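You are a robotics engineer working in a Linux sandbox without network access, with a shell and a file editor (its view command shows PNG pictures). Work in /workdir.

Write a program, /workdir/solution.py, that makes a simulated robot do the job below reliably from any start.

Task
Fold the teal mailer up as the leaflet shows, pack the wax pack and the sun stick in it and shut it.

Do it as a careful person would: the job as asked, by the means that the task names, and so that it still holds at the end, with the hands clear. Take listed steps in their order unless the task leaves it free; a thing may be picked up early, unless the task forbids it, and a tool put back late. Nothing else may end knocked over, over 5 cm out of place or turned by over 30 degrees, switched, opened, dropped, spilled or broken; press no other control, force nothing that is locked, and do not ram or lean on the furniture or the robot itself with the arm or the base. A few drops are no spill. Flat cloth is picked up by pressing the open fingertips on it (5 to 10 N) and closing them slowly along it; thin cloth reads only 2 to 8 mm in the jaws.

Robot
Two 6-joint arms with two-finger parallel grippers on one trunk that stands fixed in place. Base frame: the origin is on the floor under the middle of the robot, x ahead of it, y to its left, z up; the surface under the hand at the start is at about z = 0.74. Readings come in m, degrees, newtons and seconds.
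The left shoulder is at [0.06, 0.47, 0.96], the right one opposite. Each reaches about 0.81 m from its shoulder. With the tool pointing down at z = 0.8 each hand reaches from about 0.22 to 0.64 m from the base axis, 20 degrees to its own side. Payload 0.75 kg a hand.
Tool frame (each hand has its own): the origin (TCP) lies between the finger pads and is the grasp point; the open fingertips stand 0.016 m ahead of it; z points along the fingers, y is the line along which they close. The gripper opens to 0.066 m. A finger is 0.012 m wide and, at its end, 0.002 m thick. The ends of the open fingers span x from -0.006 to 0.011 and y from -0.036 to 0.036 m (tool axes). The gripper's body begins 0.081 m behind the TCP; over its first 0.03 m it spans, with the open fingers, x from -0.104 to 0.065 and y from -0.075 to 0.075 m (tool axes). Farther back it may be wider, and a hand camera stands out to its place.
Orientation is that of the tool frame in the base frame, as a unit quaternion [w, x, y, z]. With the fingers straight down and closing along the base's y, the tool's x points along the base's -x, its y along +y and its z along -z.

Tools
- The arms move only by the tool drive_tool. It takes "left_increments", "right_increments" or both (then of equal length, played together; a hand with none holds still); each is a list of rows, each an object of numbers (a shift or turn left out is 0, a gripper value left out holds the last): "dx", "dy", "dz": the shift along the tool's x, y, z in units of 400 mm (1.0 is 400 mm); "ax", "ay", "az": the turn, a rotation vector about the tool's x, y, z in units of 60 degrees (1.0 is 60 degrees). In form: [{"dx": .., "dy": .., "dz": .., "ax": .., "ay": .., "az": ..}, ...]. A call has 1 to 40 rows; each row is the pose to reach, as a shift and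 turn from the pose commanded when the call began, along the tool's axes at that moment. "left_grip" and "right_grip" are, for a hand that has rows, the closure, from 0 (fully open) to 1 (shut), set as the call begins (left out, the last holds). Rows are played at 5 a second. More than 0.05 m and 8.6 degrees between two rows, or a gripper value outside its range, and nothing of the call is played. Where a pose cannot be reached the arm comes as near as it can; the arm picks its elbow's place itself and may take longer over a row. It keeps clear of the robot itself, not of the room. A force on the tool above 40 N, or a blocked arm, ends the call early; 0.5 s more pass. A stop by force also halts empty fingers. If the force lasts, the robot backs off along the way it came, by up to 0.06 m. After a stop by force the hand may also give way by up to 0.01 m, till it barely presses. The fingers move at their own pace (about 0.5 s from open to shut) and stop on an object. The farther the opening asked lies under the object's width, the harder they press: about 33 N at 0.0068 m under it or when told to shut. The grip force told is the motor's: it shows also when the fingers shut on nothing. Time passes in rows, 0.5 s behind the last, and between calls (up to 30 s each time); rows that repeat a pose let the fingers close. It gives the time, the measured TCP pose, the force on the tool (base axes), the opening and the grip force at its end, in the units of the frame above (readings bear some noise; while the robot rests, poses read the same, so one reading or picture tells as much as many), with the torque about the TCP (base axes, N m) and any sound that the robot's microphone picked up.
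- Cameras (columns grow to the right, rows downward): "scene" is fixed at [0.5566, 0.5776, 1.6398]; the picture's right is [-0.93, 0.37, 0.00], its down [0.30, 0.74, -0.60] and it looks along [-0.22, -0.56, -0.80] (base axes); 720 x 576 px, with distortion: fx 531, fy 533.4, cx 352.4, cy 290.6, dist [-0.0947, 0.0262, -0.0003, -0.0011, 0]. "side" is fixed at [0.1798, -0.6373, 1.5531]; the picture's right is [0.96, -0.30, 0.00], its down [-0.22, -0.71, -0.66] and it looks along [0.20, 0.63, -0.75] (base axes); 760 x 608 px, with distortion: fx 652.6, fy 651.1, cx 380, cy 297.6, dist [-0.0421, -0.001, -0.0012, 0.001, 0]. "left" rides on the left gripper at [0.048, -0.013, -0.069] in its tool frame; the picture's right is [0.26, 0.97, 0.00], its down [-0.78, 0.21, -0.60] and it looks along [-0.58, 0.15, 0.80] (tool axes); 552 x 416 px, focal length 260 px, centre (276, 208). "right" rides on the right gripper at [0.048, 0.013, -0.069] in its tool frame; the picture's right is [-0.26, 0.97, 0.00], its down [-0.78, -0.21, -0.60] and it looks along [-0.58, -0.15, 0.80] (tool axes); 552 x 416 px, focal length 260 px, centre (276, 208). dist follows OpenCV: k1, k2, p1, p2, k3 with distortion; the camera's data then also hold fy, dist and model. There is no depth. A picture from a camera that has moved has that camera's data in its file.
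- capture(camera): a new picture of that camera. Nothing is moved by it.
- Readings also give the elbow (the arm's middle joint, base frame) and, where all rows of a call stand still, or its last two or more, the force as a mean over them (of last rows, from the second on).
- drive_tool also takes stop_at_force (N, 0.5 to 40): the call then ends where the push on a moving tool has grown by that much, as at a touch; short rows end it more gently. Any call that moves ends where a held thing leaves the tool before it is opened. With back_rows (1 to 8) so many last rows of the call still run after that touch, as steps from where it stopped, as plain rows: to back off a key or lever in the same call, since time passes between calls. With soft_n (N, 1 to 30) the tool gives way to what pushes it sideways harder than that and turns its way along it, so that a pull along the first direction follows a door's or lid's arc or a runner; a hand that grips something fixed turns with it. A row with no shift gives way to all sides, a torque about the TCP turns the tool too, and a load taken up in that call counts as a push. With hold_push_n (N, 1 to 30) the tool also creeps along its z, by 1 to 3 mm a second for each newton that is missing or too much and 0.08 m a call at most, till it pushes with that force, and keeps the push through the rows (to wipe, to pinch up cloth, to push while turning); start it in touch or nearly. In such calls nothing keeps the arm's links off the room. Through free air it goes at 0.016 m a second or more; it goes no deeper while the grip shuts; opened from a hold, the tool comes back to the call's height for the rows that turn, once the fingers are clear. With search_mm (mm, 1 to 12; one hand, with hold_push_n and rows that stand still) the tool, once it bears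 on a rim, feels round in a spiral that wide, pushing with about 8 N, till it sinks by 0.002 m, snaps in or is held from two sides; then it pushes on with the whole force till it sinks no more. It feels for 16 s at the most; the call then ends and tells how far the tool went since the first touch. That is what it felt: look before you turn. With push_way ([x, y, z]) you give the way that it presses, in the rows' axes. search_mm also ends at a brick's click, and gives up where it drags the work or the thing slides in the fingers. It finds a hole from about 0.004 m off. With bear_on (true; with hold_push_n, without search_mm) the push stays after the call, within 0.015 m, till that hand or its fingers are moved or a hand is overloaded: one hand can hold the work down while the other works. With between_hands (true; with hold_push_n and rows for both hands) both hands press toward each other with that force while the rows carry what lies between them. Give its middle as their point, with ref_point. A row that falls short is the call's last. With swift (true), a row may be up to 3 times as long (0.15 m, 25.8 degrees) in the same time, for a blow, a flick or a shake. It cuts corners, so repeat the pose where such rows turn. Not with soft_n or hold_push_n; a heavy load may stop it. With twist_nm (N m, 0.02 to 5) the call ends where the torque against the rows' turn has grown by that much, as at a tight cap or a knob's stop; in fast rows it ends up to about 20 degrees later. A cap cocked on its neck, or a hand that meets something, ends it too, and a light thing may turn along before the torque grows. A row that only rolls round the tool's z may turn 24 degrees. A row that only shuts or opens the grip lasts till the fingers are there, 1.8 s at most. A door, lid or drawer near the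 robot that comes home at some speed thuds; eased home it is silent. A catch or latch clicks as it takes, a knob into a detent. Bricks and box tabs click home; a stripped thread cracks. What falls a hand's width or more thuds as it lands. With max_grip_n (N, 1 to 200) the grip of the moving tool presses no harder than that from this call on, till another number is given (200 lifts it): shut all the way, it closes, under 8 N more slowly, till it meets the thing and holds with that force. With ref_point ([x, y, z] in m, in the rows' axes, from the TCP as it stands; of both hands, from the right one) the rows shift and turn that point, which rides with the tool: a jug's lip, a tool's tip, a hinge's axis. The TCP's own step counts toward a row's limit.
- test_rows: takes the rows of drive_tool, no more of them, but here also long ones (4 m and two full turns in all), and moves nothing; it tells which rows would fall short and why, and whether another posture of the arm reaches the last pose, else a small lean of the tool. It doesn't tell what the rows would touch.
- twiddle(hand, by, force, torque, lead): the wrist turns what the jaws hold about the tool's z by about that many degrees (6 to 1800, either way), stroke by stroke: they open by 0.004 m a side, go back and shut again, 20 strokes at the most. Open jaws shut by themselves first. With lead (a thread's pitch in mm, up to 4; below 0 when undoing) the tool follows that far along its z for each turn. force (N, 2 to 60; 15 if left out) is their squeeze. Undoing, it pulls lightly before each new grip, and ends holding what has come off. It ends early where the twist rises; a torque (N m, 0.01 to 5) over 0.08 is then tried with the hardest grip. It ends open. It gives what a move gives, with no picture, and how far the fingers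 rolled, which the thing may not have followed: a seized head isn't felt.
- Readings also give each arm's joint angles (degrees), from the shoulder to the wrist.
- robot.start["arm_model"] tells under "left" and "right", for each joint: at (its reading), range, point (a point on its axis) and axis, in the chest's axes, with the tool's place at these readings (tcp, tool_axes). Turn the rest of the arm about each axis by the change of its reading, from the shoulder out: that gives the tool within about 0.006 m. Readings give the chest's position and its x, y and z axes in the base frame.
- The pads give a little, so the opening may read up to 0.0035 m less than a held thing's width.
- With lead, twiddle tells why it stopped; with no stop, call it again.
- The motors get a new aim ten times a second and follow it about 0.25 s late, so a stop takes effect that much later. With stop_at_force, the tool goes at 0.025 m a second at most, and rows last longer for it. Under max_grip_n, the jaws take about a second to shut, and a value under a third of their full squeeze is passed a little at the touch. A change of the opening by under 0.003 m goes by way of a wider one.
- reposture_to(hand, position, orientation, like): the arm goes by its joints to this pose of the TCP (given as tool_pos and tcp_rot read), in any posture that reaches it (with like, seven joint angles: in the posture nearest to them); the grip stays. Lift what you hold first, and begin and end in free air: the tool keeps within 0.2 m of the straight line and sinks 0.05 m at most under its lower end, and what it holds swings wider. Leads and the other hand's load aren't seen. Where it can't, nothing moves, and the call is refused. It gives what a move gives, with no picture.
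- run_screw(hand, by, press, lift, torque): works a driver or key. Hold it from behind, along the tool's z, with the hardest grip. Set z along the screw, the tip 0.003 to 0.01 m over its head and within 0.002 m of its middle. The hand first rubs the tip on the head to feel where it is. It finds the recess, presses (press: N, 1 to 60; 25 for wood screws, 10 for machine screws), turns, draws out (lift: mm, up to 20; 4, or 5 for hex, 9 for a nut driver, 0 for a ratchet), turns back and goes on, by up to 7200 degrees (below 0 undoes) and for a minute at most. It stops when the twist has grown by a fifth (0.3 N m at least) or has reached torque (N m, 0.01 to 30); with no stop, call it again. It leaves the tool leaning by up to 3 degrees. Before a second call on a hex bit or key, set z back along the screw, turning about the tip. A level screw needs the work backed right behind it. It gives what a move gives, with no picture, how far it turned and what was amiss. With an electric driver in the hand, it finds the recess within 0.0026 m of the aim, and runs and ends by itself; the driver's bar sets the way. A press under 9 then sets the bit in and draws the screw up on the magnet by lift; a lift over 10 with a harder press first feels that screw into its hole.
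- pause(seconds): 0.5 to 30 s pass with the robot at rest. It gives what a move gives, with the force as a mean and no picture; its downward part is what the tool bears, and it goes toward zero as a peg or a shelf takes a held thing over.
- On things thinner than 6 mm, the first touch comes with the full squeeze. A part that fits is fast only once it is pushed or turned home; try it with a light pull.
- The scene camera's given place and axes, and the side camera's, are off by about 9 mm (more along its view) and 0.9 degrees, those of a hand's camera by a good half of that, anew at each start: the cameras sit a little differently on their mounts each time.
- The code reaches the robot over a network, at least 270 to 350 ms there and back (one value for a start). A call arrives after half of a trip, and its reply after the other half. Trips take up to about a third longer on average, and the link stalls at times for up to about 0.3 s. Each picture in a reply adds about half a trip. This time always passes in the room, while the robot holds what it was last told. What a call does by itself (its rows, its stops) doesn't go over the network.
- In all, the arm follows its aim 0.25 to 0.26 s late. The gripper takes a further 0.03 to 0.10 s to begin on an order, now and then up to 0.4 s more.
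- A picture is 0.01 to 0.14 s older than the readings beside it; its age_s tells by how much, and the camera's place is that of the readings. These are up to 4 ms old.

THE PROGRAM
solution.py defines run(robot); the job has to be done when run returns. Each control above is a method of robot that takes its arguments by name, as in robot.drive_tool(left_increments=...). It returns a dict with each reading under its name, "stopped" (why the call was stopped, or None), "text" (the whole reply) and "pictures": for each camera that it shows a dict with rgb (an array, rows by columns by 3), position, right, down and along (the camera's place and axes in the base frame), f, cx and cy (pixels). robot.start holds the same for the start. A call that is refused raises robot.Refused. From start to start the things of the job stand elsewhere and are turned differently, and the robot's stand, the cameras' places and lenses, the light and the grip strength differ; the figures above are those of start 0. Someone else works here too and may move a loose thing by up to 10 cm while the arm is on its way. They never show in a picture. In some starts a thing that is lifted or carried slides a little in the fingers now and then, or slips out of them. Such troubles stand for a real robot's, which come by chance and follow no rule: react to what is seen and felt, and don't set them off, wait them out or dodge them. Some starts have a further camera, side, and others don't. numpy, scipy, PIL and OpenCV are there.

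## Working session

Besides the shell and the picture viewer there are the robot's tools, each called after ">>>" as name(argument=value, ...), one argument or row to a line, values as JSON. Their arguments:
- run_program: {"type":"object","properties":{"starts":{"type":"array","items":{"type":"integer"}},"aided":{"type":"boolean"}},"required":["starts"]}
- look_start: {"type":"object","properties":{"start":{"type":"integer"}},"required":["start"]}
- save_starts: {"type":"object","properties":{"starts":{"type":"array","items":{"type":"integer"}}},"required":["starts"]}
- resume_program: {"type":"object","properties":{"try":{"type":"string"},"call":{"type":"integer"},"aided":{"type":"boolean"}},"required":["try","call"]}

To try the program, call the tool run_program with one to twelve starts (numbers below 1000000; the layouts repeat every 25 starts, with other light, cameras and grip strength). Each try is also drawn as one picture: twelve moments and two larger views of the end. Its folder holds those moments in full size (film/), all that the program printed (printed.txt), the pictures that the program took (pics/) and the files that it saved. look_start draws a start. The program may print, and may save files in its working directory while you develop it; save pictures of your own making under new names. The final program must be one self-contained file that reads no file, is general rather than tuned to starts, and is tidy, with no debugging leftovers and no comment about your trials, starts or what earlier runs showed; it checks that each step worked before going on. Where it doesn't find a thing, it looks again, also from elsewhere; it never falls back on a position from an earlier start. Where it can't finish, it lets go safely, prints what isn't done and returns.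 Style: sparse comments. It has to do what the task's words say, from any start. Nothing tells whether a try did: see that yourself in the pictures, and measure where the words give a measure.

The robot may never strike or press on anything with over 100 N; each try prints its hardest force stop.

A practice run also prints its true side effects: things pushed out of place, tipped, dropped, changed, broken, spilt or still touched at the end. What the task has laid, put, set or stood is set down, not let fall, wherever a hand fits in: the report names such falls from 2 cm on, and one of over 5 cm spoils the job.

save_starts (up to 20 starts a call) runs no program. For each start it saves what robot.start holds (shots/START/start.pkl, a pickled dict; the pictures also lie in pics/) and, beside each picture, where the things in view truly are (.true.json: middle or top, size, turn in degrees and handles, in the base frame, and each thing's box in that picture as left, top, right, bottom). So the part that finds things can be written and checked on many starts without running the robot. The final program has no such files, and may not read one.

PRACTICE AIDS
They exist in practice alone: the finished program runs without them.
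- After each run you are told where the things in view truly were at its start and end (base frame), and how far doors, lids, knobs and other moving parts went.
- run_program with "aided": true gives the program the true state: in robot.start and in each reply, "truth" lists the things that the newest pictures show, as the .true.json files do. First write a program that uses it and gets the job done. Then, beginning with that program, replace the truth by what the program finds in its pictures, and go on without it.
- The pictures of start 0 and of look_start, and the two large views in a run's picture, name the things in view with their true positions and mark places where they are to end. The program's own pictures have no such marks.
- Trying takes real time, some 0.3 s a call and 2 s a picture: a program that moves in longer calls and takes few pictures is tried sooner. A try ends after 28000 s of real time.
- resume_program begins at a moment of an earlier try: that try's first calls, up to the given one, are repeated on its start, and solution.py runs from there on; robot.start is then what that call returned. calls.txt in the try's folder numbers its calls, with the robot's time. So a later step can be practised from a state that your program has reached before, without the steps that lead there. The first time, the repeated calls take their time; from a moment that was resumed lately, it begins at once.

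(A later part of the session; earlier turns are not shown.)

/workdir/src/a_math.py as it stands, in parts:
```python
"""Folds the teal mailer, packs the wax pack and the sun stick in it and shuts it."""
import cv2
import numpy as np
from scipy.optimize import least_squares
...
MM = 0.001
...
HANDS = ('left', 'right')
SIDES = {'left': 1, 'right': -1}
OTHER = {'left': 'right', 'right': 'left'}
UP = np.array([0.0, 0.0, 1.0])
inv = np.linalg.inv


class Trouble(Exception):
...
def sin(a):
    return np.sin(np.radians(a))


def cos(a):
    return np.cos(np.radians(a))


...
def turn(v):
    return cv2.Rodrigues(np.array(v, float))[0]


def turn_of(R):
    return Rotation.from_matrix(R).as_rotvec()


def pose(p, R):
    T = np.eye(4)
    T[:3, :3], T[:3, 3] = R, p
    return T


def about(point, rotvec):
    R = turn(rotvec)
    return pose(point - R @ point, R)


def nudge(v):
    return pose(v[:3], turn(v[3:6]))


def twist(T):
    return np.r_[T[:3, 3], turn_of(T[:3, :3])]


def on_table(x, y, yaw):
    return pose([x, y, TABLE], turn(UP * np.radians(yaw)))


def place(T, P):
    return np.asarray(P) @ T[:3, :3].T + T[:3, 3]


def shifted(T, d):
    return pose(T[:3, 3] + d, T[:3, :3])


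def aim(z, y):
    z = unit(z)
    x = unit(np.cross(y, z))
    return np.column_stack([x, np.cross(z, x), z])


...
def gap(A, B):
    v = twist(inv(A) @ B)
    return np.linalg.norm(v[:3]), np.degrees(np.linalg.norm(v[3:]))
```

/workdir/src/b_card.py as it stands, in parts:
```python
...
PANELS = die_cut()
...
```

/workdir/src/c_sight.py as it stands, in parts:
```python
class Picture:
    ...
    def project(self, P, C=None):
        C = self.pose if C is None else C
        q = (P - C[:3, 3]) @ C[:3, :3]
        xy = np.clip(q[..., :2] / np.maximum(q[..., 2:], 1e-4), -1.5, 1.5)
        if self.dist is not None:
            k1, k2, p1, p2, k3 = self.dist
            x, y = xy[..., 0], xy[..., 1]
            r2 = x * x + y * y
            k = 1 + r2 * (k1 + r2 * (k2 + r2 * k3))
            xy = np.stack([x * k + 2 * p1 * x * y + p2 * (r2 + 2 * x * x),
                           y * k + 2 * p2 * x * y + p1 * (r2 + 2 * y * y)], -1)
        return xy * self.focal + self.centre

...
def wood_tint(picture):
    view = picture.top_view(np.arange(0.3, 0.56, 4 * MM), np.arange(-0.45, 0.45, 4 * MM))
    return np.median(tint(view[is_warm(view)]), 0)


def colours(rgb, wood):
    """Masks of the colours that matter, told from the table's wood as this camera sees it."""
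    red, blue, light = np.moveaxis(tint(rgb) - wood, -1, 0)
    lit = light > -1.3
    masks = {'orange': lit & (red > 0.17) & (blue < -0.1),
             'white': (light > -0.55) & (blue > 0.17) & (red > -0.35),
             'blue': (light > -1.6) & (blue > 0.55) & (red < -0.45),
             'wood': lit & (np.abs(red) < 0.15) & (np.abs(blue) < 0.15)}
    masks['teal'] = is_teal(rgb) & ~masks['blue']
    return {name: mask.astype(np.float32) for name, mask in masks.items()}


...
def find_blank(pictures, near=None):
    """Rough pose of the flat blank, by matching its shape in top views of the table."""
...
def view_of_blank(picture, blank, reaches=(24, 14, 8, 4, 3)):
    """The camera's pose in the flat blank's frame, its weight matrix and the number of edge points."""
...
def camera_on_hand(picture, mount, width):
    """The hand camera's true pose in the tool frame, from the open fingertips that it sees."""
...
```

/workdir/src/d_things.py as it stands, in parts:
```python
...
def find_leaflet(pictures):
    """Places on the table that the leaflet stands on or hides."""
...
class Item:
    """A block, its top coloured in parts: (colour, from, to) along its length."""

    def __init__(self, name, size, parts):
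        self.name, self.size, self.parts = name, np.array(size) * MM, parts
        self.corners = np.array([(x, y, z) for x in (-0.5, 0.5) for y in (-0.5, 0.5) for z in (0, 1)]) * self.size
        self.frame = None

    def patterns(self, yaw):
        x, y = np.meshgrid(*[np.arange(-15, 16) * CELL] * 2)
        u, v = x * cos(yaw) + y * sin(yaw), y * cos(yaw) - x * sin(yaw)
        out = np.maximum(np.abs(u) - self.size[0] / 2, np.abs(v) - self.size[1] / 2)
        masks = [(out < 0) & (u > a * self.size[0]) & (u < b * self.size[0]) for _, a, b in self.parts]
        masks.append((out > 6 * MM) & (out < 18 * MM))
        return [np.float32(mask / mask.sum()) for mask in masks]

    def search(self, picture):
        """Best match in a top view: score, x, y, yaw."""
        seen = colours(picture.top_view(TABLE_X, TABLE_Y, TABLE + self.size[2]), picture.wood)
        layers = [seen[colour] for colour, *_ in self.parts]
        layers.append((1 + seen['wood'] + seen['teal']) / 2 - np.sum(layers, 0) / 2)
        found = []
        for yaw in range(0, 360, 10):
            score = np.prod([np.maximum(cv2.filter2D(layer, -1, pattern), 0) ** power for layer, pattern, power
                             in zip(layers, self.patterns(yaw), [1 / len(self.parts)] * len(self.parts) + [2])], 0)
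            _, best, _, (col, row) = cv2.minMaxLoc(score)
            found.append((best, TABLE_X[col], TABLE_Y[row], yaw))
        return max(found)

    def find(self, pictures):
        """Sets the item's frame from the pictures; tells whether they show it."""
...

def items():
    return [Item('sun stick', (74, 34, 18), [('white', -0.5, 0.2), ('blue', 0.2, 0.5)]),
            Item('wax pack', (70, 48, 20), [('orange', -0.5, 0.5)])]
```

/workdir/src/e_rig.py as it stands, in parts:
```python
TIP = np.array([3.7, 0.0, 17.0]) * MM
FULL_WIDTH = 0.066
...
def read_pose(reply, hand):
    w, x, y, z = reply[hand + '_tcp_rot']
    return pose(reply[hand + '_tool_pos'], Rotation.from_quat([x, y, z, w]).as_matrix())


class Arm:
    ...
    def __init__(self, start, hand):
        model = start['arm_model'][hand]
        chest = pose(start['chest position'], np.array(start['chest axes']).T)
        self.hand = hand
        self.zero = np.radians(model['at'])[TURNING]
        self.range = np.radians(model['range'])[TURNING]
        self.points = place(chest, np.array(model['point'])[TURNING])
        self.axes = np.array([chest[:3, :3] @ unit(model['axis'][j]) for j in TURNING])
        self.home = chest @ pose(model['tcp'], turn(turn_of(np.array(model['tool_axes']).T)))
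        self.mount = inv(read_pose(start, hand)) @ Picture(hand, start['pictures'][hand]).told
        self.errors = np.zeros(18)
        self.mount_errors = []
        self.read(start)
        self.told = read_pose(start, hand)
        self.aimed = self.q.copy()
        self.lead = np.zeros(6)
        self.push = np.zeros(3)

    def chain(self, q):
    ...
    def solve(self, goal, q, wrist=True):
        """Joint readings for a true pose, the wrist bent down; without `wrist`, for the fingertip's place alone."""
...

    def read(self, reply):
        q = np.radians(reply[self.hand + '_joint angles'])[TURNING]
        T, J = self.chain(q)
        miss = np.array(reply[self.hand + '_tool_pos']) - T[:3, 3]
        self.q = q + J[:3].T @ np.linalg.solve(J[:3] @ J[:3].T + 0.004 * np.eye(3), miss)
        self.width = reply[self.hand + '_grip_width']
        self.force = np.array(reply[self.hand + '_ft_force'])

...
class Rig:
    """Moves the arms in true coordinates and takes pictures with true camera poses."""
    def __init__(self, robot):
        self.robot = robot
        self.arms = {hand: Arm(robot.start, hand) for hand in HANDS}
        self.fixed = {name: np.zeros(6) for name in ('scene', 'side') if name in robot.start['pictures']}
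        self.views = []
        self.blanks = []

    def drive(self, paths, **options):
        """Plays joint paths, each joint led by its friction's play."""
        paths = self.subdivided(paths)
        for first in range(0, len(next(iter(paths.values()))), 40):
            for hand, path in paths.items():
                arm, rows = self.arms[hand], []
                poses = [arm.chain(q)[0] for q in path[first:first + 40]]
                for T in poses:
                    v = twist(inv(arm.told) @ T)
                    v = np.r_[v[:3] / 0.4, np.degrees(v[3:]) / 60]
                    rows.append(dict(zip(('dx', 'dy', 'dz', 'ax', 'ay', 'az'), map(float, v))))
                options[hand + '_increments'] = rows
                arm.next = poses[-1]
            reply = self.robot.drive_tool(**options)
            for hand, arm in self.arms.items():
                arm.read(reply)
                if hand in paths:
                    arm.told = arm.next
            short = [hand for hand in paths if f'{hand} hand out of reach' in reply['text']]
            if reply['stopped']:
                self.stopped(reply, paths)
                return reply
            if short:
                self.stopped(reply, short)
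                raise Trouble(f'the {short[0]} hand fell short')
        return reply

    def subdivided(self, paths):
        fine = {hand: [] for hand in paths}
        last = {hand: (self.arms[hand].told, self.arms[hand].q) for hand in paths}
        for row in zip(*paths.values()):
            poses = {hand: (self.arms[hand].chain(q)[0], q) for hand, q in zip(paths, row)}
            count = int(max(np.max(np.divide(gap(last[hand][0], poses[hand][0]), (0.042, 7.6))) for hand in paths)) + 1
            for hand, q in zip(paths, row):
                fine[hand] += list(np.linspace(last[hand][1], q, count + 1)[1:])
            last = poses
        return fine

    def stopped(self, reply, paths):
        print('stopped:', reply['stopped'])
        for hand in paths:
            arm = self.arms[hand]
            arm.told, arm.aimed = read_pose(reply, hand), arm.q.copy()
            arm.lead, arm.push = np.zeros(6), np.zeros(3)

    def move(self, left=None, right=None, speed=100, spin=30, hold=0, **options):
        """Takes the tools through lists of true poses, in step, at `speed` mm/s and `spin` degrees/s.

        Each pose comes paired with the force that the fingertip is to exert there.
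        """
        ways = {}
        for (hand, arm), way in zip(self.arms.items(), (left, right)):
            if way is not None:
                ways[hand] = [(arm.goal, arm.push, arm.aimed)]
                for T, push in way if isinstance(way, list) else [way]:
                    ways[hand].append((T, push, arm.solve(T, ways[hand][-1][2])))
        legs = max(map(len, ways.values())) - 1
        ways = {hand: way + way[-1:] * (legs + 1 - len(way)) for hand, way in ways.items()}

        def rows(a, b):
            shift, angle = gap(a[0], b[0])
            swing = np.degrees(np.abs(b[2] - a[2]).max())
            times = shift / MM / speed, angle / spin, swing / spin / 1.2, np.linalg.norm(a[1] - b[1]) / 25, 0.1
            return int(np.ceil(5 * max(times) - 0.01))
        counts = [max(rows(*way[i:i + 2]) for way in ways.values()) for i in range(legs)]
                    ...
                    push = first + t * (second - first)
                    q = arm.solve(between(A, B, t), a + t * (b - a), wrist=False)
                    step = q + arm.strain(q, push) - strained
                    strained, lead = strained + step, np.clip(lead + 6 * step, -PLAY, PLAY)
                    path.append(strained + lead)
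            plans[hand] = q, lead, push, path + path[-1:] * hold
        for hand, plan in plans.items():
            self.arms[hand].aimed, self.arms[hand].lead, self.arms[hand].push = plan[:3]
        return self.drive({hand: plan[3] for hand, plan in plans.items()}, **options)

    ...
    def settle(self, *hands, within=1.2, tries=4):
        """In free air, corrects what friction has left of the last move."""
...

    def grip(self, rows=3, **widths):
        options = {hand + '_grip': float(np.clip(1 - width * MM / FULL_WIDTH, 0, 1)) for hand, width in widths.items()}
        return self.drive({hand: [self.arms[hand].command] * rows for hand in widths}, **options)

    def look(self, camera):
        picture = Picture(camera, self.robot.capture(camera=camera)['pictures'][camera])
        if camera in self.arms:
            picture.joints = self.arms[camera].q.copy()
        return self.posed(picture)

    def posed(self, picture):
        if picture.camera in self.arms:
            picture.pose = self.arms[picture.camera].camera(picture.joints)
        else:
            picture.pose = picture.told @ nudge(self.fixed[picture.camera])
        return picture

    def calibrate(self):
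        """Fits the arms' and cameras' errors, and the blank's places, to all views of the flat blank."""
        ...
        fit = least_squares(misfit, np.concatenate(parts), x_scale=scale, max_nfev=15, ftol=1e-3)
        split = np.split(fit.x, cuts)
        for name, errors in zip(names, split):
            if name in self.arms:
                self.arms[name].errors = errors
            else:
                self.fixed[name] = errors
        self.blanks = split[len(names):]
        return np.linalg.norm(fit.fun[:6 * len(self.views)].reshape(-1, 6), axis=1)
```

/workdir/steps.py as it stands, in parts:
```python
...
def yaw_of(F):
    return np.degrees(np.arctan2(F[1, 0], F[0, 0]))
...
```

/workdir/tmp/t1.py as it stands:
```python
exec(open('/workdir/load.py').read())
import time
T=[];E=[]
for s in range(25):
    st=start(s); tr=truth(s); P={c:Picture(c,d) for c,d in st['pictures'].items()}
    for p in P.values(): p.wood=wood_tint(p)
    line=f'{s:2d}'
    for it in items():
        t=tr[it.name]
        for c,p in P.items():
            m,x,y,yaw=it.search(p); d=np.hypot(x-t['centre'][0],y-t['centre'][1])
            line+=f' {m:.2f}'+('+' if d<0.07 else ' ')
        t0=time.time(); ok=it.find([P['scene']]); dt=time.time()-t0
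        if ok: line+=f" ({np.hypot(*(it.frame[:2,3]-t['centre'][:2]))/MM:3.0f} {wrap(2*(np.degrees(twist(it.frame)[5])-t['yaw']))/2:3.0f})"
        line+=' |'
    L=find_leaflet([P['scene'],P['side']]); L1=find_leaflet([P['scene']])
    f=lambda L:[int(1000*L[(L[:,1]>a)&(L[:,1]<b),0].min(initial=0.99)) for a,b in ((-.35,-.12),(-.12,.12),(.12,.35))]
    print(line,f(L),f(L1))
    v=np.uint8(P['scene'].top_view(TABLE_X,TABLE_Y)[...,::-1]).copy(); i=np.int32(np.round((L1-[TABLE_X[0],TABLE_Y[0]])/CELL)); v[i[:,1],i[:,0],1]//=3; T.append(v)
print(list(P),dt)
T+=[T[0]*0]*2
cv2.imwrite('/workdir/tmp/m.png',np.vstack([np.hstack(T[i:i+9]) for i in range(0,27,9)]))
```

```bash
cd /workdir; python3 - <<'E'
s=open('src/c_sight.py').read()
s=s.replace('''    lit = light > -1.3
    masks = {'orange': lit & (red > 0.17) & (blue < -0.1),
             'white': (light > -0.55) & (blue > 0.17) & (red > -0.35),
             'blue': (light > -1.6) & (blue > 0.55) & (red < -0.45),
             'wood': lit & (np.abs(red) < 0.15) & (np.abs(blue) < 0.15)}''','''    lit = light > -1.0
    masks = {'orange': lit & (red > 0.14) & (blue < -0.18),
             'white': (light > -0.55) & (blue > 0.16) & (red > -0.45),
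             'blue': lit & (blue > 0.42) & (red < -0.45),
             'wood': lit & (np.abs(red) < 0.14) & (np.abs(blue) < 0.15)}''')
s=s.replace('''        xy = np.clip(q[..., :2] / np.maximum(q[..., 2:], 1e-4), -1.5, 1.5)
        if self.dist is not None:
            k1, k2, p1, p2, k3 = self.dist
            x, y = xy[..., 0], xy[..., 1]
''','''        xy = np.clip(q[..., :2] / np.maximum(q[..., 2:], 1e-4), -50, 50)
        if self.dist is not None:
            k1, k2, p1, p2, k3 = self.dist
            x, y = np.moveaxis(np.clip(xy, -1.5, 1.5), -1, 0)
''')
open('src/c_sight.py','w').write(s)
s=open('src/d_things.py').read()
s=s.replace('''            score = np.prod([np.maximum(cv2.filter2D(layer, -1, pattern), 0) ** power for layer, pattern, power
                             in zip(layers, self.patterns(yaw), [1 / len(self.parts)] * len(self.parts) + [2])], 0)
''','''            *parts, ground = [np.maximum(cv2.filter2D(layer, -1, pattern, borderType=cv2.BORDER_CONSTANT), 0)
                              for layer, pattern in zip(layers, self.patterns(yaw))]
            score = np.prod(parts, 0) ** (1 / len(parts)) * ground ** 2
''')
s=s.replace('''def items():
    return [Item('sun stick', (74, 34, 18), [('white', -0.5, 0.2), ('blue', 0.2, 0.5)]),
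            Item('wax pack', (70, 48, 20), [('orange', -0.5, 0.5)])]
''','''def items():
    return [Item('sun stick', (74, 34, 18), [('white', -0.5, 0.2), ('blue', 0.2, 0.5)], -27),
            Item('wax pack', (70, 48, 20), [('orange', -0.5, 0.5)], 23)]


class Mailer:
    def __init__(self, frame):
        self.frame = frame
        self.folds = dict.fromkeys(list(PANELS)[1:], 0.0)

    def fit(self, pictures, worked):
        self.folds.update(worked)
''')
s=s.replace('''    def __init__(self, name, size, parts):
        self.name, self.size, self.parts = name, np.array(size) * MM, parts
''','''    def __init__(self, name, size, parts, slot):
        self.name, self.size, self.parts, self.slot = name, np.array(size) * MM, parts, slot
''')
open('src/d_things.py','w').write(s)
s=open('src/a_math.py').read()
s=s.replace('''def place(T, P):''','''def yaw_of(T):
    return np.degrees(np.arctan2(T[1, 0], T[0, 0]))


def place(T, P):''')
s=s.replace("inv = np.linalg.inv\n","NO_PUSH = np.zeros(3)\ninv = np.linalg.inv\n")
open('src/a_math.py','w').write(s)

s=open('src/e_rig.py').read()
a=s.index('    def drive(self, paths'); b=s.index('    def subdivided')
s=s[:a]+'''    def drive(self, paths, **options):
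        """Plays joint paths; goes on where a pinched flap has only slid out of the fingers."""
        paths = self.subdivided(paths)
        while length := len(next(iter(paths.values()))):
            for hand, path in paths.items():
                options[hand + '_increments'] = self.arms[hand].rows(path[:40])
            try:
                reply = self.robot.drive_tool(**options)
            except self.robot.Refused as refusal:
                self.halt(paths, None)
                raise Trouble(f'a move was refused: {refusal}')
            self.clicks += 'click' in str(reply.get('heard'))
            for hand, arm in self.arms.items():
                arm.read(reply)
                if hand in paths:
                    arm.told = read_pose(reply, hand) if reply['stopped'] else arm.chain(paths[hand][:40][-1])[0]
            if reply['stopped'] and ('left the tool' not in reply['stopped'] or self.carrying):
                self.halt(paths, reply)
                raise Trouble(f'a move was stopped: {reply["stopped"]}')
            if short := [hand for hand in paths if f'{hand} hand out of reach' in reply['text']]:
                self.halt(short, reply)
                raise Trouble(f'the {short[0]} hand fell short')
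            done = min(length, 40)
            if reply['stopped']:
                away = sum(np.abs(np.array(path[:40]) - self.arms[hand].q).sum(1) for hand, path in paths.items())
                done = min(int(away.argmin()) + 1, length - 1)
            paths = self.subdivided({hand: path[done:] for hand, path in paths.items()})

'''+s[b:]
s=s.replace('''    def stopped(self, reply, paths):
        print('stopped:', reply['stopped'])
        for hand in paths:
            arm = self.arms[hand]
            arm.told, arm.aimed = read_pose(reply, hand), arm.q.copy()
            arm.lead, arm.push = np.zeros(6), np.zeros(3)
''','''    def halt(self, hands, reply):
        for hand in hands:
            arm = self.arms[hand]
            arm.told = read_pose(reply, hand) if reply else arm.told
            arm.aimed, arm.lead, arm.push = arm.q.copy(), np.zeros(6), NO_PUSH
''')
s=s.replace('''    def read(self, reply):''','''    def rows(self, path):
        twists = [twist(inv(self.told) @ self.chain(q)[0]) for q in path]
        return [dict(zip(('dx', 'dy', 'dz', 'ax', 'ay', 'az'), map(float, np.r_[v[:3] / 0.4, np.degrees(v[3:]) / 60])))
                for v in twists]

    def read(self, reply):''')
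s=s.replace("        self.push = np.zeros(3)\n","        self.push = NO_PUSH\n")
s=s.replace('''        self.views = []
        self.blanks = []
''','''        self.woods = {name: wood_tint(Picture(name, data)) for name, data in robot.start['pictures'].items()}
        self.views = []
        self.blanks = []
        self.clicks = 0
        self.carrying = False
''')
s=s.replace('''speed=100, spin=30, hold=0, **options):''','''speed=100, spin=30, hold=0, swing=False, **options):''')
s=s.replace('''        Each pose comes paired with the force that the fingertip is to exert there.
''','''        Each pose comes paired with the force that the fingertip is to exert there.
        Only with `swing` may a wrist go the long way round.
''')
s=s.replace('''                    ways[hand].append((T, push, arm.solve(T, ways[hand][-1][2])))
''','''                    last, _, before = ways[hand][-1]
                    q = arm.solve(T, before)
                    if not swing and np.degrees(np.abs(q - before)[3:].max()) > 1.5 * gap(last, T)[1] + 60:
                        raise Trouble(f'the {hand} wrist is at its limit')
                    ways[hand].append((T, push, q))
''')
s=s.replace('''            swing = np.degrees(np.abs(b[2] - a[2]).max())
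            times = shift / MM / speed, angle / spin, swing / spin / 1.2,''','''            joint = np.degrees(np.abs(b[2] - a[2]).max())
            times = shift / MM / speed, angle / spin, joint / spin / 1.2,''')
s=s.replace("        return self.drive({hand: plan[3]","        self.drive({hand: plan[3]")
a=s.index('    def grip(self'); b=s.index('    def look(self')
s=s[:a]+s[b:]
s=s.replace('''        if camera in self.arms:
            picture.joints =''','''        picture.wood = self.woods[camera]
        if camera in self.arms:
            picture.joints =''')
s=s.replace('''        return np.linalg.norm(fit.fun[:6 * len(self.views)].reshape(-1, 6), axis=1)
''','''        return np.linalg.norm(fit.fun[:6 * len(self.views)].reshape(-1, 6), axis=1)
''')
open('src/e_rig.py','w').write(s)
E
cat > src/f_job.py <<'E'
BASE = on_table(0, 0, 0)


def pointing(heading, tilt, roll=0.0):
    """Tool axes: fingers `tilt` degrees off straight down toward `heading`; at roll 0 the jaws are level."""
    return (turn(UP * np.radians(heading)) @ turn([0, -np.radians(tilt), 0])
            @ np.diag([-1.0, 1, -1]) @ turn(UP * np.radians(roll)))


def leaning(forward, inward):
    """Angles of a tool that points down, leans by so much and closes along x."""
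    R = aim([np.tan(np.radians(forward)), -np.tan(np.radians(inward)), -1], [-1, 0, 0])
    heading, tilt = np.degrees(np.arctan2(R[1, 2], R[0, 2])), np.degrees(np.arccos(-R[2, 2]))
    return heading, tilt, np.degrees(turn_of(pointing(heading, tilt).T @ R)[2])


class Hand:
    """One arm, addressed in millimetres of the mailer's frame and as if it were the left one."""

    def __init__(self, job, name):
        self.job, self.rig, self.arm = job, job.rig, job.rig.arms[name]
        self.name, self.side = name, SIDES[name]

    @property
    def other(self):
        return self.job.hands[OTHER[self.name]]

    def own(self, panel):
        return f'{self.name} {panel}'

    def at(self, point, angles, finger=0.0, push=NO_PUSH, frame=None):
        """Pose and push with the fingertip at `point`; `finger` is that tip's distance from the jaws' middle."""
        frame, mirror = self.job.frame if frame is None else frame, np.array([1, self.side, 1])
        R = pointing(self.side * angles[0], angles[1], self.side * angles[2])
        tip = TIP + [0, self.side * finger * MM, 0]
        return frame @ pose(mirror * point * MM - R @ tip, R), frame[:3, :3] @ (mirror * push)

    def tip(self):
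        return place(inv(self.job.frame) @ self.arm.now, TIP) / MM * [1, self.side, 1]

    def closure(self, width):
        return {} if width is None else {self.name + '_grip': float(np.clip(1 - width * MM / FULL_WIDTH, 0, 1))}

    def go(self, *way, jaws=None, within=None, **options):
        self.rig.move(**{self.name: list(way)}, **self.closure(jaws), **options)
        if within:
            self.rig.settle(self.name, within=within)

    def grip(self, width, rows=3, **options):
        self.rig.drive({self.name: [self.arm.command] * rows}, **self.closure(width), **options)

    def bear(self, force):
        self.go((self.arm.goal, -force * UP))

    def lift(self, height):
        T = self.arm.goal
        self.go((shifted(T, 2 * MM * UP), NO_PUSH), (shifted(T, height * MM * UP), NO_PUSH), speed=60)

    def aside(self, angles=None, jaws=None):
        """To a place beside the mailer where the wrist is free to swing, and there to these angles."""
        frame = on_table(np.clip(self.job.frame[0, 3], 0.37, 0.42), self.job.frame[1, 3], 0)
        T, _ = self.at((-20, 240, 130), angles or (0, 0, 0), frame=frame)
        way = [(shifted(self.arm.goal, place(T, TIP) - place(self.arm.goal, TIP)), NO_PUSH)]
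        if angles:
            way.append((T, NO_PUSH))
        self.go(*way, speed=160, spin=50, swing=True)
        if jaws is not None and abs(jaws * MM - self.arm.width) > 2 * MM:
            self.grip(jaws, rows=1)


class Job:
    def __init__(self, robot):
        self.rig = Rig(robot)
        self.hands = {name: Hand(self, name) for name in HANDS}
        self.left, self.right = self.hands.values()
        self.items = items()
        self.mailer = Mailer(on_table(0.38, 0, 0))
        self.leaflet = np.zeros((0, 2))
        self.pictures = []

    @property
    def frame(self):
        return self.mailer.frame

    @property
    def folds(self):
        return self.mailer.folds

    def together(self, way, **options):
        self.rig.move(*map(way, self.hands.values()), **options)

    def observe(self, worked=None):
        """Measures the mailer anew; `worked` names the panels just moved and the angles expected of them."""
        self.pictures = [self.rig.look(name) for name in (*self.rig.fixed, *HANDS)]
        self.mailer.fit(self.pictures, worked or {})

    def room(self, low, high):
        """How far ahead (mm) the leaflet begins between these distances to the left."""
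        x, y = self.leaflet.T / MM
        return x[(y > low) & (y < high)].min(initial=800)

    def withdraw(self):
        """Lets go of whatever the hands are at and takes them aside."""
        for hand in sorted(self.hands.values(), key=lambda hand: -hand.tip()[2]):
            try:
                if hand.tip()[1] < 225:
                    hand.bear(0)
                    hand.grip(max(hand.arm.width / MM + 4, 20), max_grip_n=200)
                    T = hand.arm.goal
                    back = shifted(T, -0.07 * T[:3, 2])
                    hand.go((back, NO_PUSH), (shifted(back, max(0.0, 0.09 - hand.tip()[2] * MM) * UP), NO_PUSH), speed=60)
                hand.aside()
            except Trouble as trouble:
                print(f'withdrawing: {trouble}')
        self.rig.carrying = False

    def attempt(self, what, step, done, tries=4):
        for _ in range(tries):
            if done():
                return
            try:
                step()
            except Trouble as trouble:
                print(f'{what}: {trouble}')
                self.withdraw()
                self.observe(dict(self.folds))
        if not done():
            raise Trouble(what)


SURVEY = (((-40, 80, 190), (0, 5, 0)), ((-70, 60, 110), (0, 25, 30)), ((-20, 110, 90), (-90, 15, 0)),
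          ((0, 170, 60), (-100, 40, 0)), ((-20, 150, 70), (-100, 45, -80)), ((20, 100, 80), (-125, 30, -70)),
          ((-60, 120, 70), (-80, 15, -100)))


def stand_back(hand):
    return hand.at((270, 430, 230), (0, 0, 0), frame=BASE)


def note_view(rig, picture, coarse):
    """Adds a picture of the flat blank to the calibration."""
    blank = on_table(*rig.blanks[-1])
    if coarse:
        blank = find_blank([picture], rig.blanks[-1][2])[0]
    seen, weight, count = view_of_blank(picture, blank)
    if count >= 50:
        rig.views.append((picture, len(rig.blanks) - 1, seen, weight))


def survey(job):
    """Learns the errors of arms and cameras from views of the flat blank, and where the leaflet stands."""
    rig = job.rig
    rig.move(*map(stand_back, job.hands.values()), speed=200, spin=40, swing=True, left_grip=0.0, right_grip=0.0)
    pictures = [rig.look(name) for name in rig.fixed]
    blank, match = find_blank(pictures[:1])
    if match < 0.4:
        blank, match = find_blank(pictures + [rig.look(name) for name in HANDS])
    if match < 0.4:
        raise Trouble('the flat mailer is not to be seen')
    rig.views, rig.blanks = [], [np.r_[blank[:2, 3], yaw_of(blank)]]
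    for picture in pictures:
        note_view(rig, picture, True)
    above = on_table(np.clip(blank[0, 3], 0.36, 0.39), np.clip(blank[1, 3], -0.05, 0.05), 0)
    for hand in job.hands.values():
        for i, (point, angles) in enumerate(SURVEY):
            hand.go(hand.at(point, angles, frame=above), speed=200, spin=40, hold=1, swing=True)
            picture = rig.look(hand.name)
            mount = camera_on_hand(picture, hand.arm.mount, hand.arm.width)
            if mount is not None:
                hand.arm.mount_errors.append(mount)
            note_view(rig, picture, i == 0)
            misfits = rig.calibrate()
        hand.go(stand_back(hand), speed=200, spin=40, swing=True)
    blank = on_table(*rig.blanks[0])
    again = rig.look('scene')
    seen, _, count = view_of_blank(again, blank)
    moved = np.linalg.norm((again.pose @ inv(seen) - blank)[:2, 3]) > 6 * MM
    if count < 50 or moved or len(rig.views) < 10 or np.median(misfits) > 5:
        raise Trouble('the views of the flat mailer do not agree')
    job.mailer = Mailer(blank)
    job.leaflet = find_leaflet([rig.posed(view[0]) for view in rig.views])


E
cat > src/g_walls.py <<'E'
PRESSING = (-100, 40, 0)
EDGEWISE = (-90, 45, -90)
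INSIDE = (0, 10, 180)
OPEN = FULL_WIDTH / MM
FINGER = OPEN / 2


def moment(angle, length):
    """About what it takes (N mm) to bend a crease of this length so far."""
    return length * 0.0095 * (10 + min(angle, 18 + 0.4 * angle))


def press_down(hand, x, y, force, angles, high):
    hand.go(hand.at((x, y, high), angles), hand.at((x, y, 9), angles), speed=120)
    hand.go(hand.at((x, y, 5), angles), hand.at((x, y, 5), angles, push=-force * UP), speed=30)


def stroke(job, x):
    """Presses both hands on the card and draws it toward lying square, `x` ahead of the robot."""
    flat = max(job.folds['back'], job.folds['front']) < 12
    centre, spread = (45, 72) if flat else (0, 143)
    start, end = place(job.frame, [centre * MM, 0, 0])[:2] / MM, np.array([x + centre, 0])
    yaw = yaw_of(job.frame)
    angle = -yaw / np.ceil(abs(yaw) / 62 + 1e-6)
    if flat and np.linalg.norm(end - start) > 30 and abs(yaw) > 10:
        angle = 0

    def spot(hand, t, z, push=0):
        a = angle * t + (-angle / 2 if flat else yaw)
        p = start + t * (end - start) + hand.side * spread * np.array([-sin(a), cos(a)])
        return hand.at((p[0], hand.side * p[1], z), PRESSING, push=-push * UP, frame=BASE)
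    job.together(lambda hand: spot(hand, 0, 60), speed=150)
    job.together(lambda hand: [spot(hand, 0, 10), spot(hand, 0, 5), spot(hand, 0, 5, 10)], speed=60)
    job.together(lambda hand: [spot(hand, t, 5, 10) for t in np.linspace(0.2, 1, 5)], speed=40, hold=1)
    job.together(lambda hand: [spot(hand, 1, 7), spot(hand, 1, 60)], speed=60)
    job.mailer.frame = on_table(*end * MM, yaw + angle) @ nudge([-centre * MM, 0, 0, 0, 0, 0])
    job.together(lambda hand: hand.at((370, 240, 130), PRESSING, frame=BASE), speed=160)
    job.observe()


def square_up(job, x, slack):
    def lies_well():
        dx, dy = job.frame[:2, 3] / MM - [x, 0]
        return abs(dx) < slack and abs(dy) < 25 and abs(yaw_of(job.frame)) < 7
    for _ in range(9):
        if lies_well():
            return
        for hand in job.hands.values():
            hand.aside(PRESSING, jaws=0)
        stroke(job, x)
    raise Trouble('the mailer does not follow the hands')


def prise_up(hand, x, hinge, length, top, angles=EDGEWISE):
    """Pushes on the edge of a flat flap and leads it up round its hinge; returns the way round."""
    def spot(r, z, inward=0, down=0):
        return hand.at((x, hinge + r, z), angles, FINGER, (0, -inward, -down))

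    def arc(t, r=length, push=0):
        return spot(r * cos(t), 1.3 + r * sin(t), push * cos(t), push * sin(t))
    hand.go(spot(length + 12, 40), spot(length + 7, 7), speed=120, within=1.2)
    hand.go(spot(length + 5, 0.5), spot(length + 5, 0.5, 0, 6), spot(length, 1, 10, 5), arc(0, push=8), speed=15, hold=1)
    hand.go(*[arc(t, push=7) for t in np.linspace(10, top, 6)], speed=25)
    return arc


def under_wall(hand, end, t, y, inward=0, extra=0):
    """The lower finger beneath the lid (end 1) or the front wall (end -1), raised by `t` degrees."""
    if end > 0:
        r, below, angles = 105, 2, (-85, np.interp(t, (0, 40), (58, 68)), np.interp(t, (10, 90), (-90, 0)))
    else:
        r, below, angles = 47, 2 + 3 * sin(t), (np.interp(t, (10, 60), (-90, -80)), np.interp(t, (10, 50), (58, 64)), -90)
    f = moment(t, 160) / r + extra
    point = end * (49 + r * cos(t) + below * sin(t)), y, max(2.5, 1.3 + r * sin(t) - below * cos(t))
    return hand.at(point, angles, FINGER, (-end * f * sin(t), -inward, f * cos(t)))


def lift_wall(job, hand, end):
    """Bends up a flap at the wall's side, slides a finger under it and lifts the wall off the table."""
    wall, flap = ('back', hand.own('wing')) if end > 0 else ('front', hand.own('front ear'))
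    holder = hand.other
    if job.folds[flap] < 9:
        x, hinge, length, top = (168, 72, 54, 60) if end > 0 else (-75, 80, 45, 40)
        press_down(holder, x, 40, 18, (-90 if end > 0 else -105, 40, 0), 40)
        arc = prise_up(hand, x, hinge, length, top)
        hand.go(arc(top - 10, length + 8), arc(top / 3, length + 10), arc(top / 3, length + 35), speed=40)
        holder.lift(15)
        job.observe({flap: 13 if end > 0 else 28})
        if job.folds[flap] < 6:
            raise Trouble(f'the {flap} stayed flat')
    press_down(holder, -24, 15, 25, (-88, 27, 0), 20)
    angles = (-90, 58, -90)
    x, y = (160, 70) if end > 0 else (-90, 84)
    hand.go(hand.at((x, 150, 20), angles, FINGER), hand.at((x, 134, 3), angles, FINGER), within=1.2)
    hand.go(hand.at((x, 120, 2), angles, FINGER), under_wall(hand, end, 0, y, 1), speed=30)
    rise, fall = ((10, 20, 30, 45, 60, 75), (60, 45, 26)) if end > 0 else ((10, 20, 30, 45, 62), (40, 18))
    hand.go(*[under_wall(hand, end, t, y, 2 * (end < 0)) for t in rise], speed=50)
    hand.go(*[under_wall(hand, end, t, y, extra=-0.5) for t in fall], under_wall(hand, end, fall[-1], 150), speed=80)
    holder.lift(15)
    job.observe({wall: 31 if end > 0 else 25})
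    if job.folds[wall] < 13:
        raise Trouble(f'the {wall} wall stayed flat')


def crease_back(job, hand):
    low = job.folds['back'] - 6
    hand.go(under_wall(hand, 1, low, 160), under_wall(hand, 1, low, 67), speed=80)
    hand.go(*[under_wall(hand, 1, t, 67) for t in np.linspace(low, 148, 9)[1:]], speed=50)
    hand.go(under_wall(hand, 1, 155, 67, extra=2), speed=40, hold=8)
    hand.go(*[under_wall(hand, 1, t, 67) for t in (140, 120, 100, 85, 70, 60)], under_wall(hand, 1, 60, 160))


def crease_front(job, hand):
    def arc(t, extra=0):
        along, normal = np.array([-cos(t), 0, sin(t)]), np.array([sin(t), 0, cos(t)])
        point = np.array([-49, -15, 1.3]) + (63 * along - [6, 0, 17] if t < 85 else 47 * along - 5 * normal)
        push = (moment(t, 160) / 50 + extra) * normal - 3 * along * (t < 65)
        return hand.at(point, (0, np.interp(t, (20, 90), (16, 25)), 0), push=push)
    angles = (0, 16, 0)
    hand.aside(angles, jaws=0)
    hand.go(hand.at((-95, 110, 85), angles), hand.at((-114, -15, 65), angles), hand.at((-118, -15, 6), angles), within=1.2)
    hand.go(*map(arc, (20, 35, 48, 60, 75, 90, 105, 120, 135, 146)), speed=40)
    hand.go(arc(148, 4), speed=40, hold=8)
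    hand.go(*[arc(t, -2) for t in (135, 115, 95, 75, 66)], hand.at((-90, -15, 90), angles),
            hand.at((-80, 130, 110), angles), speed=80)


def raise_wall(job, end):
    """Stands the back (end 1) or front wall up by folding it right over, so that it springs back to upright."""
    wall = 'back' if end > 0 else 'front'
    hand = job.right if end > 0 and job.room(-330, -120) > job.room(120, 330) + 20 else job.left
    if end > 0:
        reach = min(job.room(-110, 110) - 285, job.room(*sorted((hand.side * 120, hand.side * 330))) - 275)
        square_up(job, np.clip(reach - 8, 305, 360), 12)
    else:
        square_up(job, WORK_X, 15)
    hand.other.aside(PRESSING, jaws=0)
    hand.aside(EDGEWISE, jaws=OPEN)
    job.observe()
    if job.folds[wall] < 13:
        lift_wall(job, hand, end)
    press_down(hand.other, -5, 143, 25, PRESSING, 20)
    (crease_back if end > 0 else crease_front)(job, hand)
    hand.other.lift(40)
    job.together(lambda hand: (shifted(hand.arm.goal, [0, 0, 0.001]), NO_PUSH))
    for each in job.hands.values():
        each.aside()
    job.observe({wall: 78})


WORK_X = 410


def fold_ear(job, hand, end):
    t = job.folds['back' if end > 0 else 'front']
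    along, normal = np.array([end * cos(t), 0, sin(t)]), np.array([-end * sin(t), 0, cos(t)])

    def spot(inside, y, e=0, push=NO_PUSH, r=17):
        if end > 0:
            angles = np.interp(e, (0, 45, 90, 140), (-90, -80, -68, -61)), 51, np.interp(e, (30, 90, 130), (-45, -65, -80))
        else:
            angles = np.interp(e, (45, 90, 130, 162), (-82, -84, -92, -106)), 53, np.interp(e, (90, 130), (-28, -20))
        point = np.array([end * 49, y, 1.3]) + r * along + inside * normal
        return hand.at((*point[:2], max(point[2], 16)), angles, 0, push)

    def arc(e):
        s = np.interp(e, (60, 130), (33, 26))
        return spot(s * sin(e) - 1.3 * cos(e) - 5 * np.tanh(3 * cos(e)), 80 + s * cos(e) + 1.3 * sin(e), e,
                    moment(e, 58) / s * (cos(e) * normal - [0, sin(e), 0]))
    hand.go(spot(10, 200, r=70), spot(-22, 150, r=25), spot(-22, 115), spin=45, within=2)
    hand.go(*map(arc, (0, 20, 45, 70, 95, 120, 140, 155, 170 if end > 0 else 163)), speed=40)
    hand.go(*map(arc, (150, 120, 90)), spot(30, 150, 50, r=25), spot(20, 200, 50, r=90), speed=80)


def unfolded_ears(job, hand):
    return [end for end, ear in ((1, 'back ear'), (-1, 'front ear')) if job.folds[hand.own(ear)] < 65]


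def fold_ears(job, hand):
    square_up(job, WORK_X, 28)
    holder = hand.other
    hand.aside((-90, 51, -45), jaws=0)
    holder.aside(INSIDE, jaws=30)
    job.observe()
    holder.go(holder.at((-10, 120, 90), INSIDE))
    press_down(holder, -3, 34, 22, INSIDE, 80)
    for end in unfolded_ears(job, hand):
        fold_ear(job, hand, end)
        if end < 0:
            break
        job.observe({hand.own('back ear'): 92})
    holder.lift(80)
    holder.go(holder.at((-20, 200, 100), INSIDE))
    for each in job.hands.values():
        each.aside()
    job.observe({hand.own('back ear'): 92, hand.own('front ear'): 86})


E
cat > src/h_sides.py <<'E'
CLAMPING = (-90, 42, 180)
ROLLING = (0, 22, 180)
SIDE_PANELS = ('outer', 'top', 'inner')


def on_inner_wall(outer, top, inner, r):
    """Point (y, z) on the outside of the inner wall, `r` from its hinge, and the way in which it folds."""
    def toward(angle):
        return np.array([cos(angle), sin(angle)])
    normal = toward(outer + top + inner + 90)
    hinge = np.array([83.2, 1.3]) + 63.2 * toward(outer) + 6.8 * toward(outer + top)
    return hinge + r * toward(outer + top + inner) - 1.3 * normal, normal


def clamp_front(job, hand):
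    """Pinches the front wall, which stands it upright and holds the mailer."""
    x = -49 - 55 * cos(job.folds['front'])
    hand.go(hand.at((x - 10, 110, 110), CLAMPING))
    hand.go(hand.at((x, 40, 80), CLAMPING), hand.at((x, 26, 49), CLAMPING), speed=60, within=1.2)
    hand.grip(0)
    hand.bear(10)
    if hand.arm.width < 0.4 * MM:
        raise Trouble('the front wall is not between the fingers')
    job.mailer.frame = job.frame @ nudge([0.9 * (x + 49) * MM, 0, 0, 0, 0, 0])
    job.observe({'front': 90})


def unclamp_front(hand):
    hand.bear(0)
    hand.grip(30)
    hand.go(hand.at((-52, 45, 85), CLAMPING), hand.at((-60, 150, 110), CLAMPING))
    hand.aside()


def push_back_upright(job, hand):
    angles = (-112, 50, -90)
    behind = 49 + 48 * cos(job.folds['back']) / sin(job.folds['back']) + 16
    way = [hand.at((behind + 20, 230, 100), angles), hand.at((behind + 20, 170, 70), angles), hand.at((behind, 70, 48), angles)]
    hand.go(*way, jaws=0)
    hand.go(hand.at((55, 70, 48), angles), speed=40)
    hand.go(*way[::-1])
    hand.aside(EDGEWISE, jaws=OPEN)
    job.observe({'back': 84})


def lift_side(job, hand):
    """Bends up the inner wall, slides a finger under it and lifts the whole side flap."""
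    x, angles = -28, (-88, 52, -90)

    def spot(y, z, push=(0, 0)):
        return hand.at((x, y, z), angles, FINGER, (0, *push))
    arc = prise_up(hand, x, 150, 63.7, 42, (-88, 45, -90))
    hand.go(arc(48, 60, 3), speed=25)
    hand.go(arc(35, 68), arc(15, 72), spot(224, 4), spot(219, 2.5), spot(198, 2.5), speed=50)
    stages = (3, 10, 12), (20, 12, 12), (40, 14, 14), (60, 16, 16), (85, 18, 18)
    hand.go(*[spot(*point, normal) for point, normal in (on_inner_wall(*folds, 44) for folds in stages)], speed=50)
    hand.go(spot(115, 105), spot(165, 95), spot(215, 90))


def roll_side(job, hand):
    """Rolls the lifted flap over the ears with the back of the inner finger."""
    width = 36

    def spot(y, z, push=(0, 0)):
        return hand.at((-2, y, z), ROLLING, width / 2, (0, *push))
    folds = [job.folds[hand.own(panel)] for panel in SIDE_PANELS]
    y, z = on_inner_wall(*folds, 62)[0][0], on_inner_wall(*folds, 15)[0][1]
    hand.go(hand.at((-22, y + 85, z + 30), ROLLING), spot(y + 35, z), jaws=width)
    stages = (65, 15, 15, 18), (90, 25, 15, 18), (90, 50, 15, 18), (90, 75, 15, 18), (90, 88, 15, 19), (90, 88, 35, 24)
    hand.go(*[spot(*point, 2 * normal) for point, normal in (on_inner_wall(*stage) for stage in stages)],
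            spot(55, 34, (0, -2)), speed=30)


def latch_side(job, hand):
    """Pinches the doubled wall at its foot and rocks it, so that the tabs drop into their slots."""
    angles = (0, 17, 180)

    def rocked(angle, push=0):
        T, push = hand.at((6, 80, 14), angles, push=-push * UP)
        return about(place(T, TIP), job.frame[:3, 0] * np.radians(hand.side * angle)) @ T, push
    clicks = job.rig.clicks
    hand.go(hand.at((6, 54, 12), angles, 16), speed=25, jaws=32)
    hand.go(rocked(0), speed=15, hold=3, jaws=0)
    for angle in (10, -6, 13):
        hand.go(rocked(angle, 10), hold=2)
        if job.rig.clicks > clicks:
            break
    hand.go(rocked(0), jaws=25)
    hand.go(hand.at((6, 80, 85), ROLLING), hand.at((-30, 190, 120), ROLLING))


def side_is_up(job, hand):
    outer, top, inner = (job.folds[hand.own(panel)] for panel in SIDE_PANELS)
    return outer > 80 and outer + top + inner > 255


def fold_side(job, hand):
    outer, top, inner = map(hand.own, SIDE_PANELS)
    hand.aside(EDGEWISE, jaws=OPEN)
    hand.other.aside(CLAMPING, jaws=33)
    job.observe()
    clamp_front(job, hand.other)
    if job.folds['back'] < 81:
        push_back_upright(job, hand)
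    if job.folds[outer] < 25:
        lift_side(job, hand)
        job.observe({outer: 44, top: 9, inner: 9})
    if job.folds[outer] < 25:
        raise Trouble('the side flap stayed down')
    hand.aside(ROLLING)
    roll_side(job, hand)
    latch_side(job, hand)
    hand.aside()
    unclamp_front(hand.other)
    job.observe({outer: 90, top: 82, inner: 98, 'front': 88})


E
cat > src/i_items.py <<'E'
PACKING = (0, 14, 180)
PARKED = (400, 440)


def seek(job, item):
    """Finds the item in the latest pictures, else by looking over the table with the hands."""
    if item.find(job.pictures):
        return
    for point in ((330, 300, 230), (430, 380, 230), (330, 200, 230)):
        for hand in job.hands.values():
            hand.aside((0, 0, 0))
            hand.go(hand.at(point, (0, 0, 0), frame=BASE), speed=160)
        job.observe()
        if item.find(job.pictures):
            return
    raise Trouble(f'the {item.name} is not to be seen')


def grasp_of(hand, item, tilts):
    """The item's frame, turned end for end if that suits the wrist, and the tool's angles in it."""
    easy = hand.arm.solve(hand.at((*PARKED, 60), PACKING, frame=BASE)[0], hand.arm.aimed)
    for tilt in tilts:
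        angles, found = (0, tilt, 180), []
        for frame in (item.frame, item.frame @ nudge([0, 0, 0, 0, 0, np.pi])):
            try:
                q = [hand.arm.solve(hand.at((2, 0, z), angles, frame=frame)[0], easy) for z in (8, 110)][0]
                found.append((abs(q[5] - easy[5]), len(found), frame))
            except Trouble:
                continue
        if found:
            return min(found)[2], angles
    raise Trouble(f'the {item.name} is out of reach')


def pick(job, hand, item, tilts):
    """Grips the item across its width, looking again on the way down; returns its frame and the tool's angles."""
    hand.aside(PACKING, jaws=OPEN)
    frame, angles = grasp_of(hand, item, tilts)
    heights = [110, 45]
    for _ in range(6):
        hand.go(hand.at((2, 0, heights[0]), angles, frame=frame), speed=130, spin=50, swing=heights[0] > 100)
        if not item.find([job.rig.look(hand.name)]):
            raise Trouble(f'the {item.name} is no longer there')
        aimed, (frame, angles) = frame, grasp_of(hand, item, tilts)
        shift, angle = gap(aimed, frame)
        if shift > 12 * MM or angle > 15:
            heights = [110, 45]
        elif not (heights := heights[1:]):
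            break
    else:
        raise Trouble(f'the {item.name} does not stay in place')
    hand.go(hand.at((2, 0, 30), angles, frame=frame), hand.at((2, 0, 8), angles, frame=frame), speed=60, within=1.5)
    hand.grip(0, rows=7, max_grip_n=20)
    if abs(hand.arm.width - item.size[1]) > 5 * MM:
        hand.grip(OPEN, max_grip_n=200)
        hand.lift(100)
        raise Trouble(f'the {item.name} is not between the fingers')
    job.rig.carrying = True
    return frame, angles


def release(job, hand, width):
    job.rig.carrying = False
    hand.grip(width, max_grip_n=200)


def nearest_hand(job, item):
    return job.left if item.frame[1, 3] > 0 else job.right


def is_parked(item):
    x, y = item.frame[:2, 3] / MM
    return abs(y) > 405 and 300 < x < 520


def park(job, item):
    """Puts the item where neither the card nor the hands pass."""
    hand = nearest_hand(job, item)
    frame, angles = pick(job, hand, item, (14, 28))
    way = [hand.at((2, 0, 20), angles, frame=frame), *[hand.at((*PARKED, z), angles, frame=BASE) for z in (20, 7.5)]]
    hand.go(*way, speed=80, hold=1)
    release(job, hand, OPEN)
    hand.lift(100)
    hand.aside()
    job.observe()
    seek(job, item)


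def is_packed(job, item):
    corners = place(inv(job.frame) @ item.frame, item.corners) / MM
    return np.all(np.abs(corners[:, :2]) < (53, 56))


def pack(job, item):
    hand = nearest_hand(job, item)
    hand.other.aside(PACKING)
    frame, angles = pick(job, hand, item, (14,))
    y = hand.side * item.slot

    def held(z):
        T, push = hand.at((6, y, z), PACKING)
        return about(place(T, TIP), job.frame[:3, 0] * np.radians(5) * np.sign(item.slot)) @ T, push
    hand.go(hand.at((2, 0, 20), angles, frame=frame), hand.at((0, 170, 22), PACKING), speed=100)
    hand.go(hand.at((0, 150, 92), PACKING), held(92), held(22), speed=80, within=1.2)
    hand.go(held(10.5), speed=30, hold=1)
    release(job, hand, item.size[1] / MM + 4)
    hand.go(held(100), hand.at((-10, 150, 120), PACKING))
    hand.aside()
    job.observe()
    seek(job, item)


E
cat > src/j_lid.py <<'E'
SIDELONG = (-90, 67, 180)
ASTRIDE = 38


def lid_x(job):
    return 49 + 63 * cos(job.folds['back'])


def lid_gape(job):
    return 180 - job.folds['back'] - job.folds['lid']


def grip_lid(job, hand):
    x, angles = lid_x(job), (-90, 52, 180)
    hand.go(hand.at((x, 170, 190), angles), jaws=60)
    hand.go(hand.at((x, 70, 170), angles), hand.at((x, 10, 151), angles), speed=80, within=2)
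    hand.grip(0)
    hand.bear(15)


def on_wing(job, hand, angle, width):
    point = lid_x(job) - 40 * sin(angle) + 3.6 * cos(angle) - 1.2, 72 + 40 * cos(angle) + 3.5 * sin(angle), 106
    return hand.at(point, SIDELONG, width / 2, (-cos(angle), -sin(angle), 0))


def fold_wing(job, hand):
    """Sweeps the wing round with one finger and pinches it flat on the lid, which then stays held."""
    x, width = lid_x(job), 56
    hand.go(hand.at((x + 22, 170, 150), SIDELONG, width / 2), spin=45, jaws=width)
    hand.go(hand.at((x + 18, 112, 106), SIDELONG, width / 2), within=2)
    hand.go(*[on_wing(job, hand, angle, width) for angle in (0, 25, 50, 75, 100, 125, 150, 165)], speed=40)
    hand.go(hand.at((x - 1.5, 32, 106), SIDELONG), speed=45, hold=4, jaws=0)
    hand.bear(15)


def release_wing(job, hand):
    hand.bear(0)
    hand.go(on_wing(job, hand, 130, 60), speed=60, jaws=60)
    hand.go(on_wing(job, hand, 95, 60), on_wing(job, hand, 60, 60), hand.at((lid_x(job) - 5, 170, 150), SIDELONG))
    hand.aside()


def fold_tuck(job, hand):
    x = lid_x(job)

    def turned(fold, y=49, z=191):
        T, push = hand.at((x, y, z), (-90, 76, 180))
        return about(place(job.frame, np.array([x, 0, 158.5]) * MM), -job.frame[:3, 1] * np.radians(fold)) @ T, push
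    hand.bear(0)
    hand.go(hand.at((x, 60, 185), (-90, 60, 180)), turned(0), jaws=26, within=2)
    hand.grip(0)
    hand.go(*map(turned, (20, 40, 60, 80, 100, 118)), spin=40, hold=3)
    hand.go(*map(turned, (100, 85, 70)), spin=40)
    hand.grip(30, rows=2)
    hand.go(turned(70, 140, 215))


def flaps_are_in(job):
    return min(job.folds['left wing'], job.folds['right wing']) > 85 and job.folds['tuck'] > 45


def fold_flaps(job):
    left, right = job.left, job.right
    for hand in (left, right):
        hand.aside(SIDELONG)
    job.observe()
    tuck_is_flat = job.folds['tuck'] <= 45
    if tuck_is_flat:
        grip_lid(job, right)
    fold_wing(job, left)
    if tuck_is_flat:
        fold_tuck(job, right)
    fold_wing(job, right)
    for hand in (right, left):
        release_wing(job, hand)
    job.observe({'left wing': 102, 'right wing': 100, 'tuck': 62})


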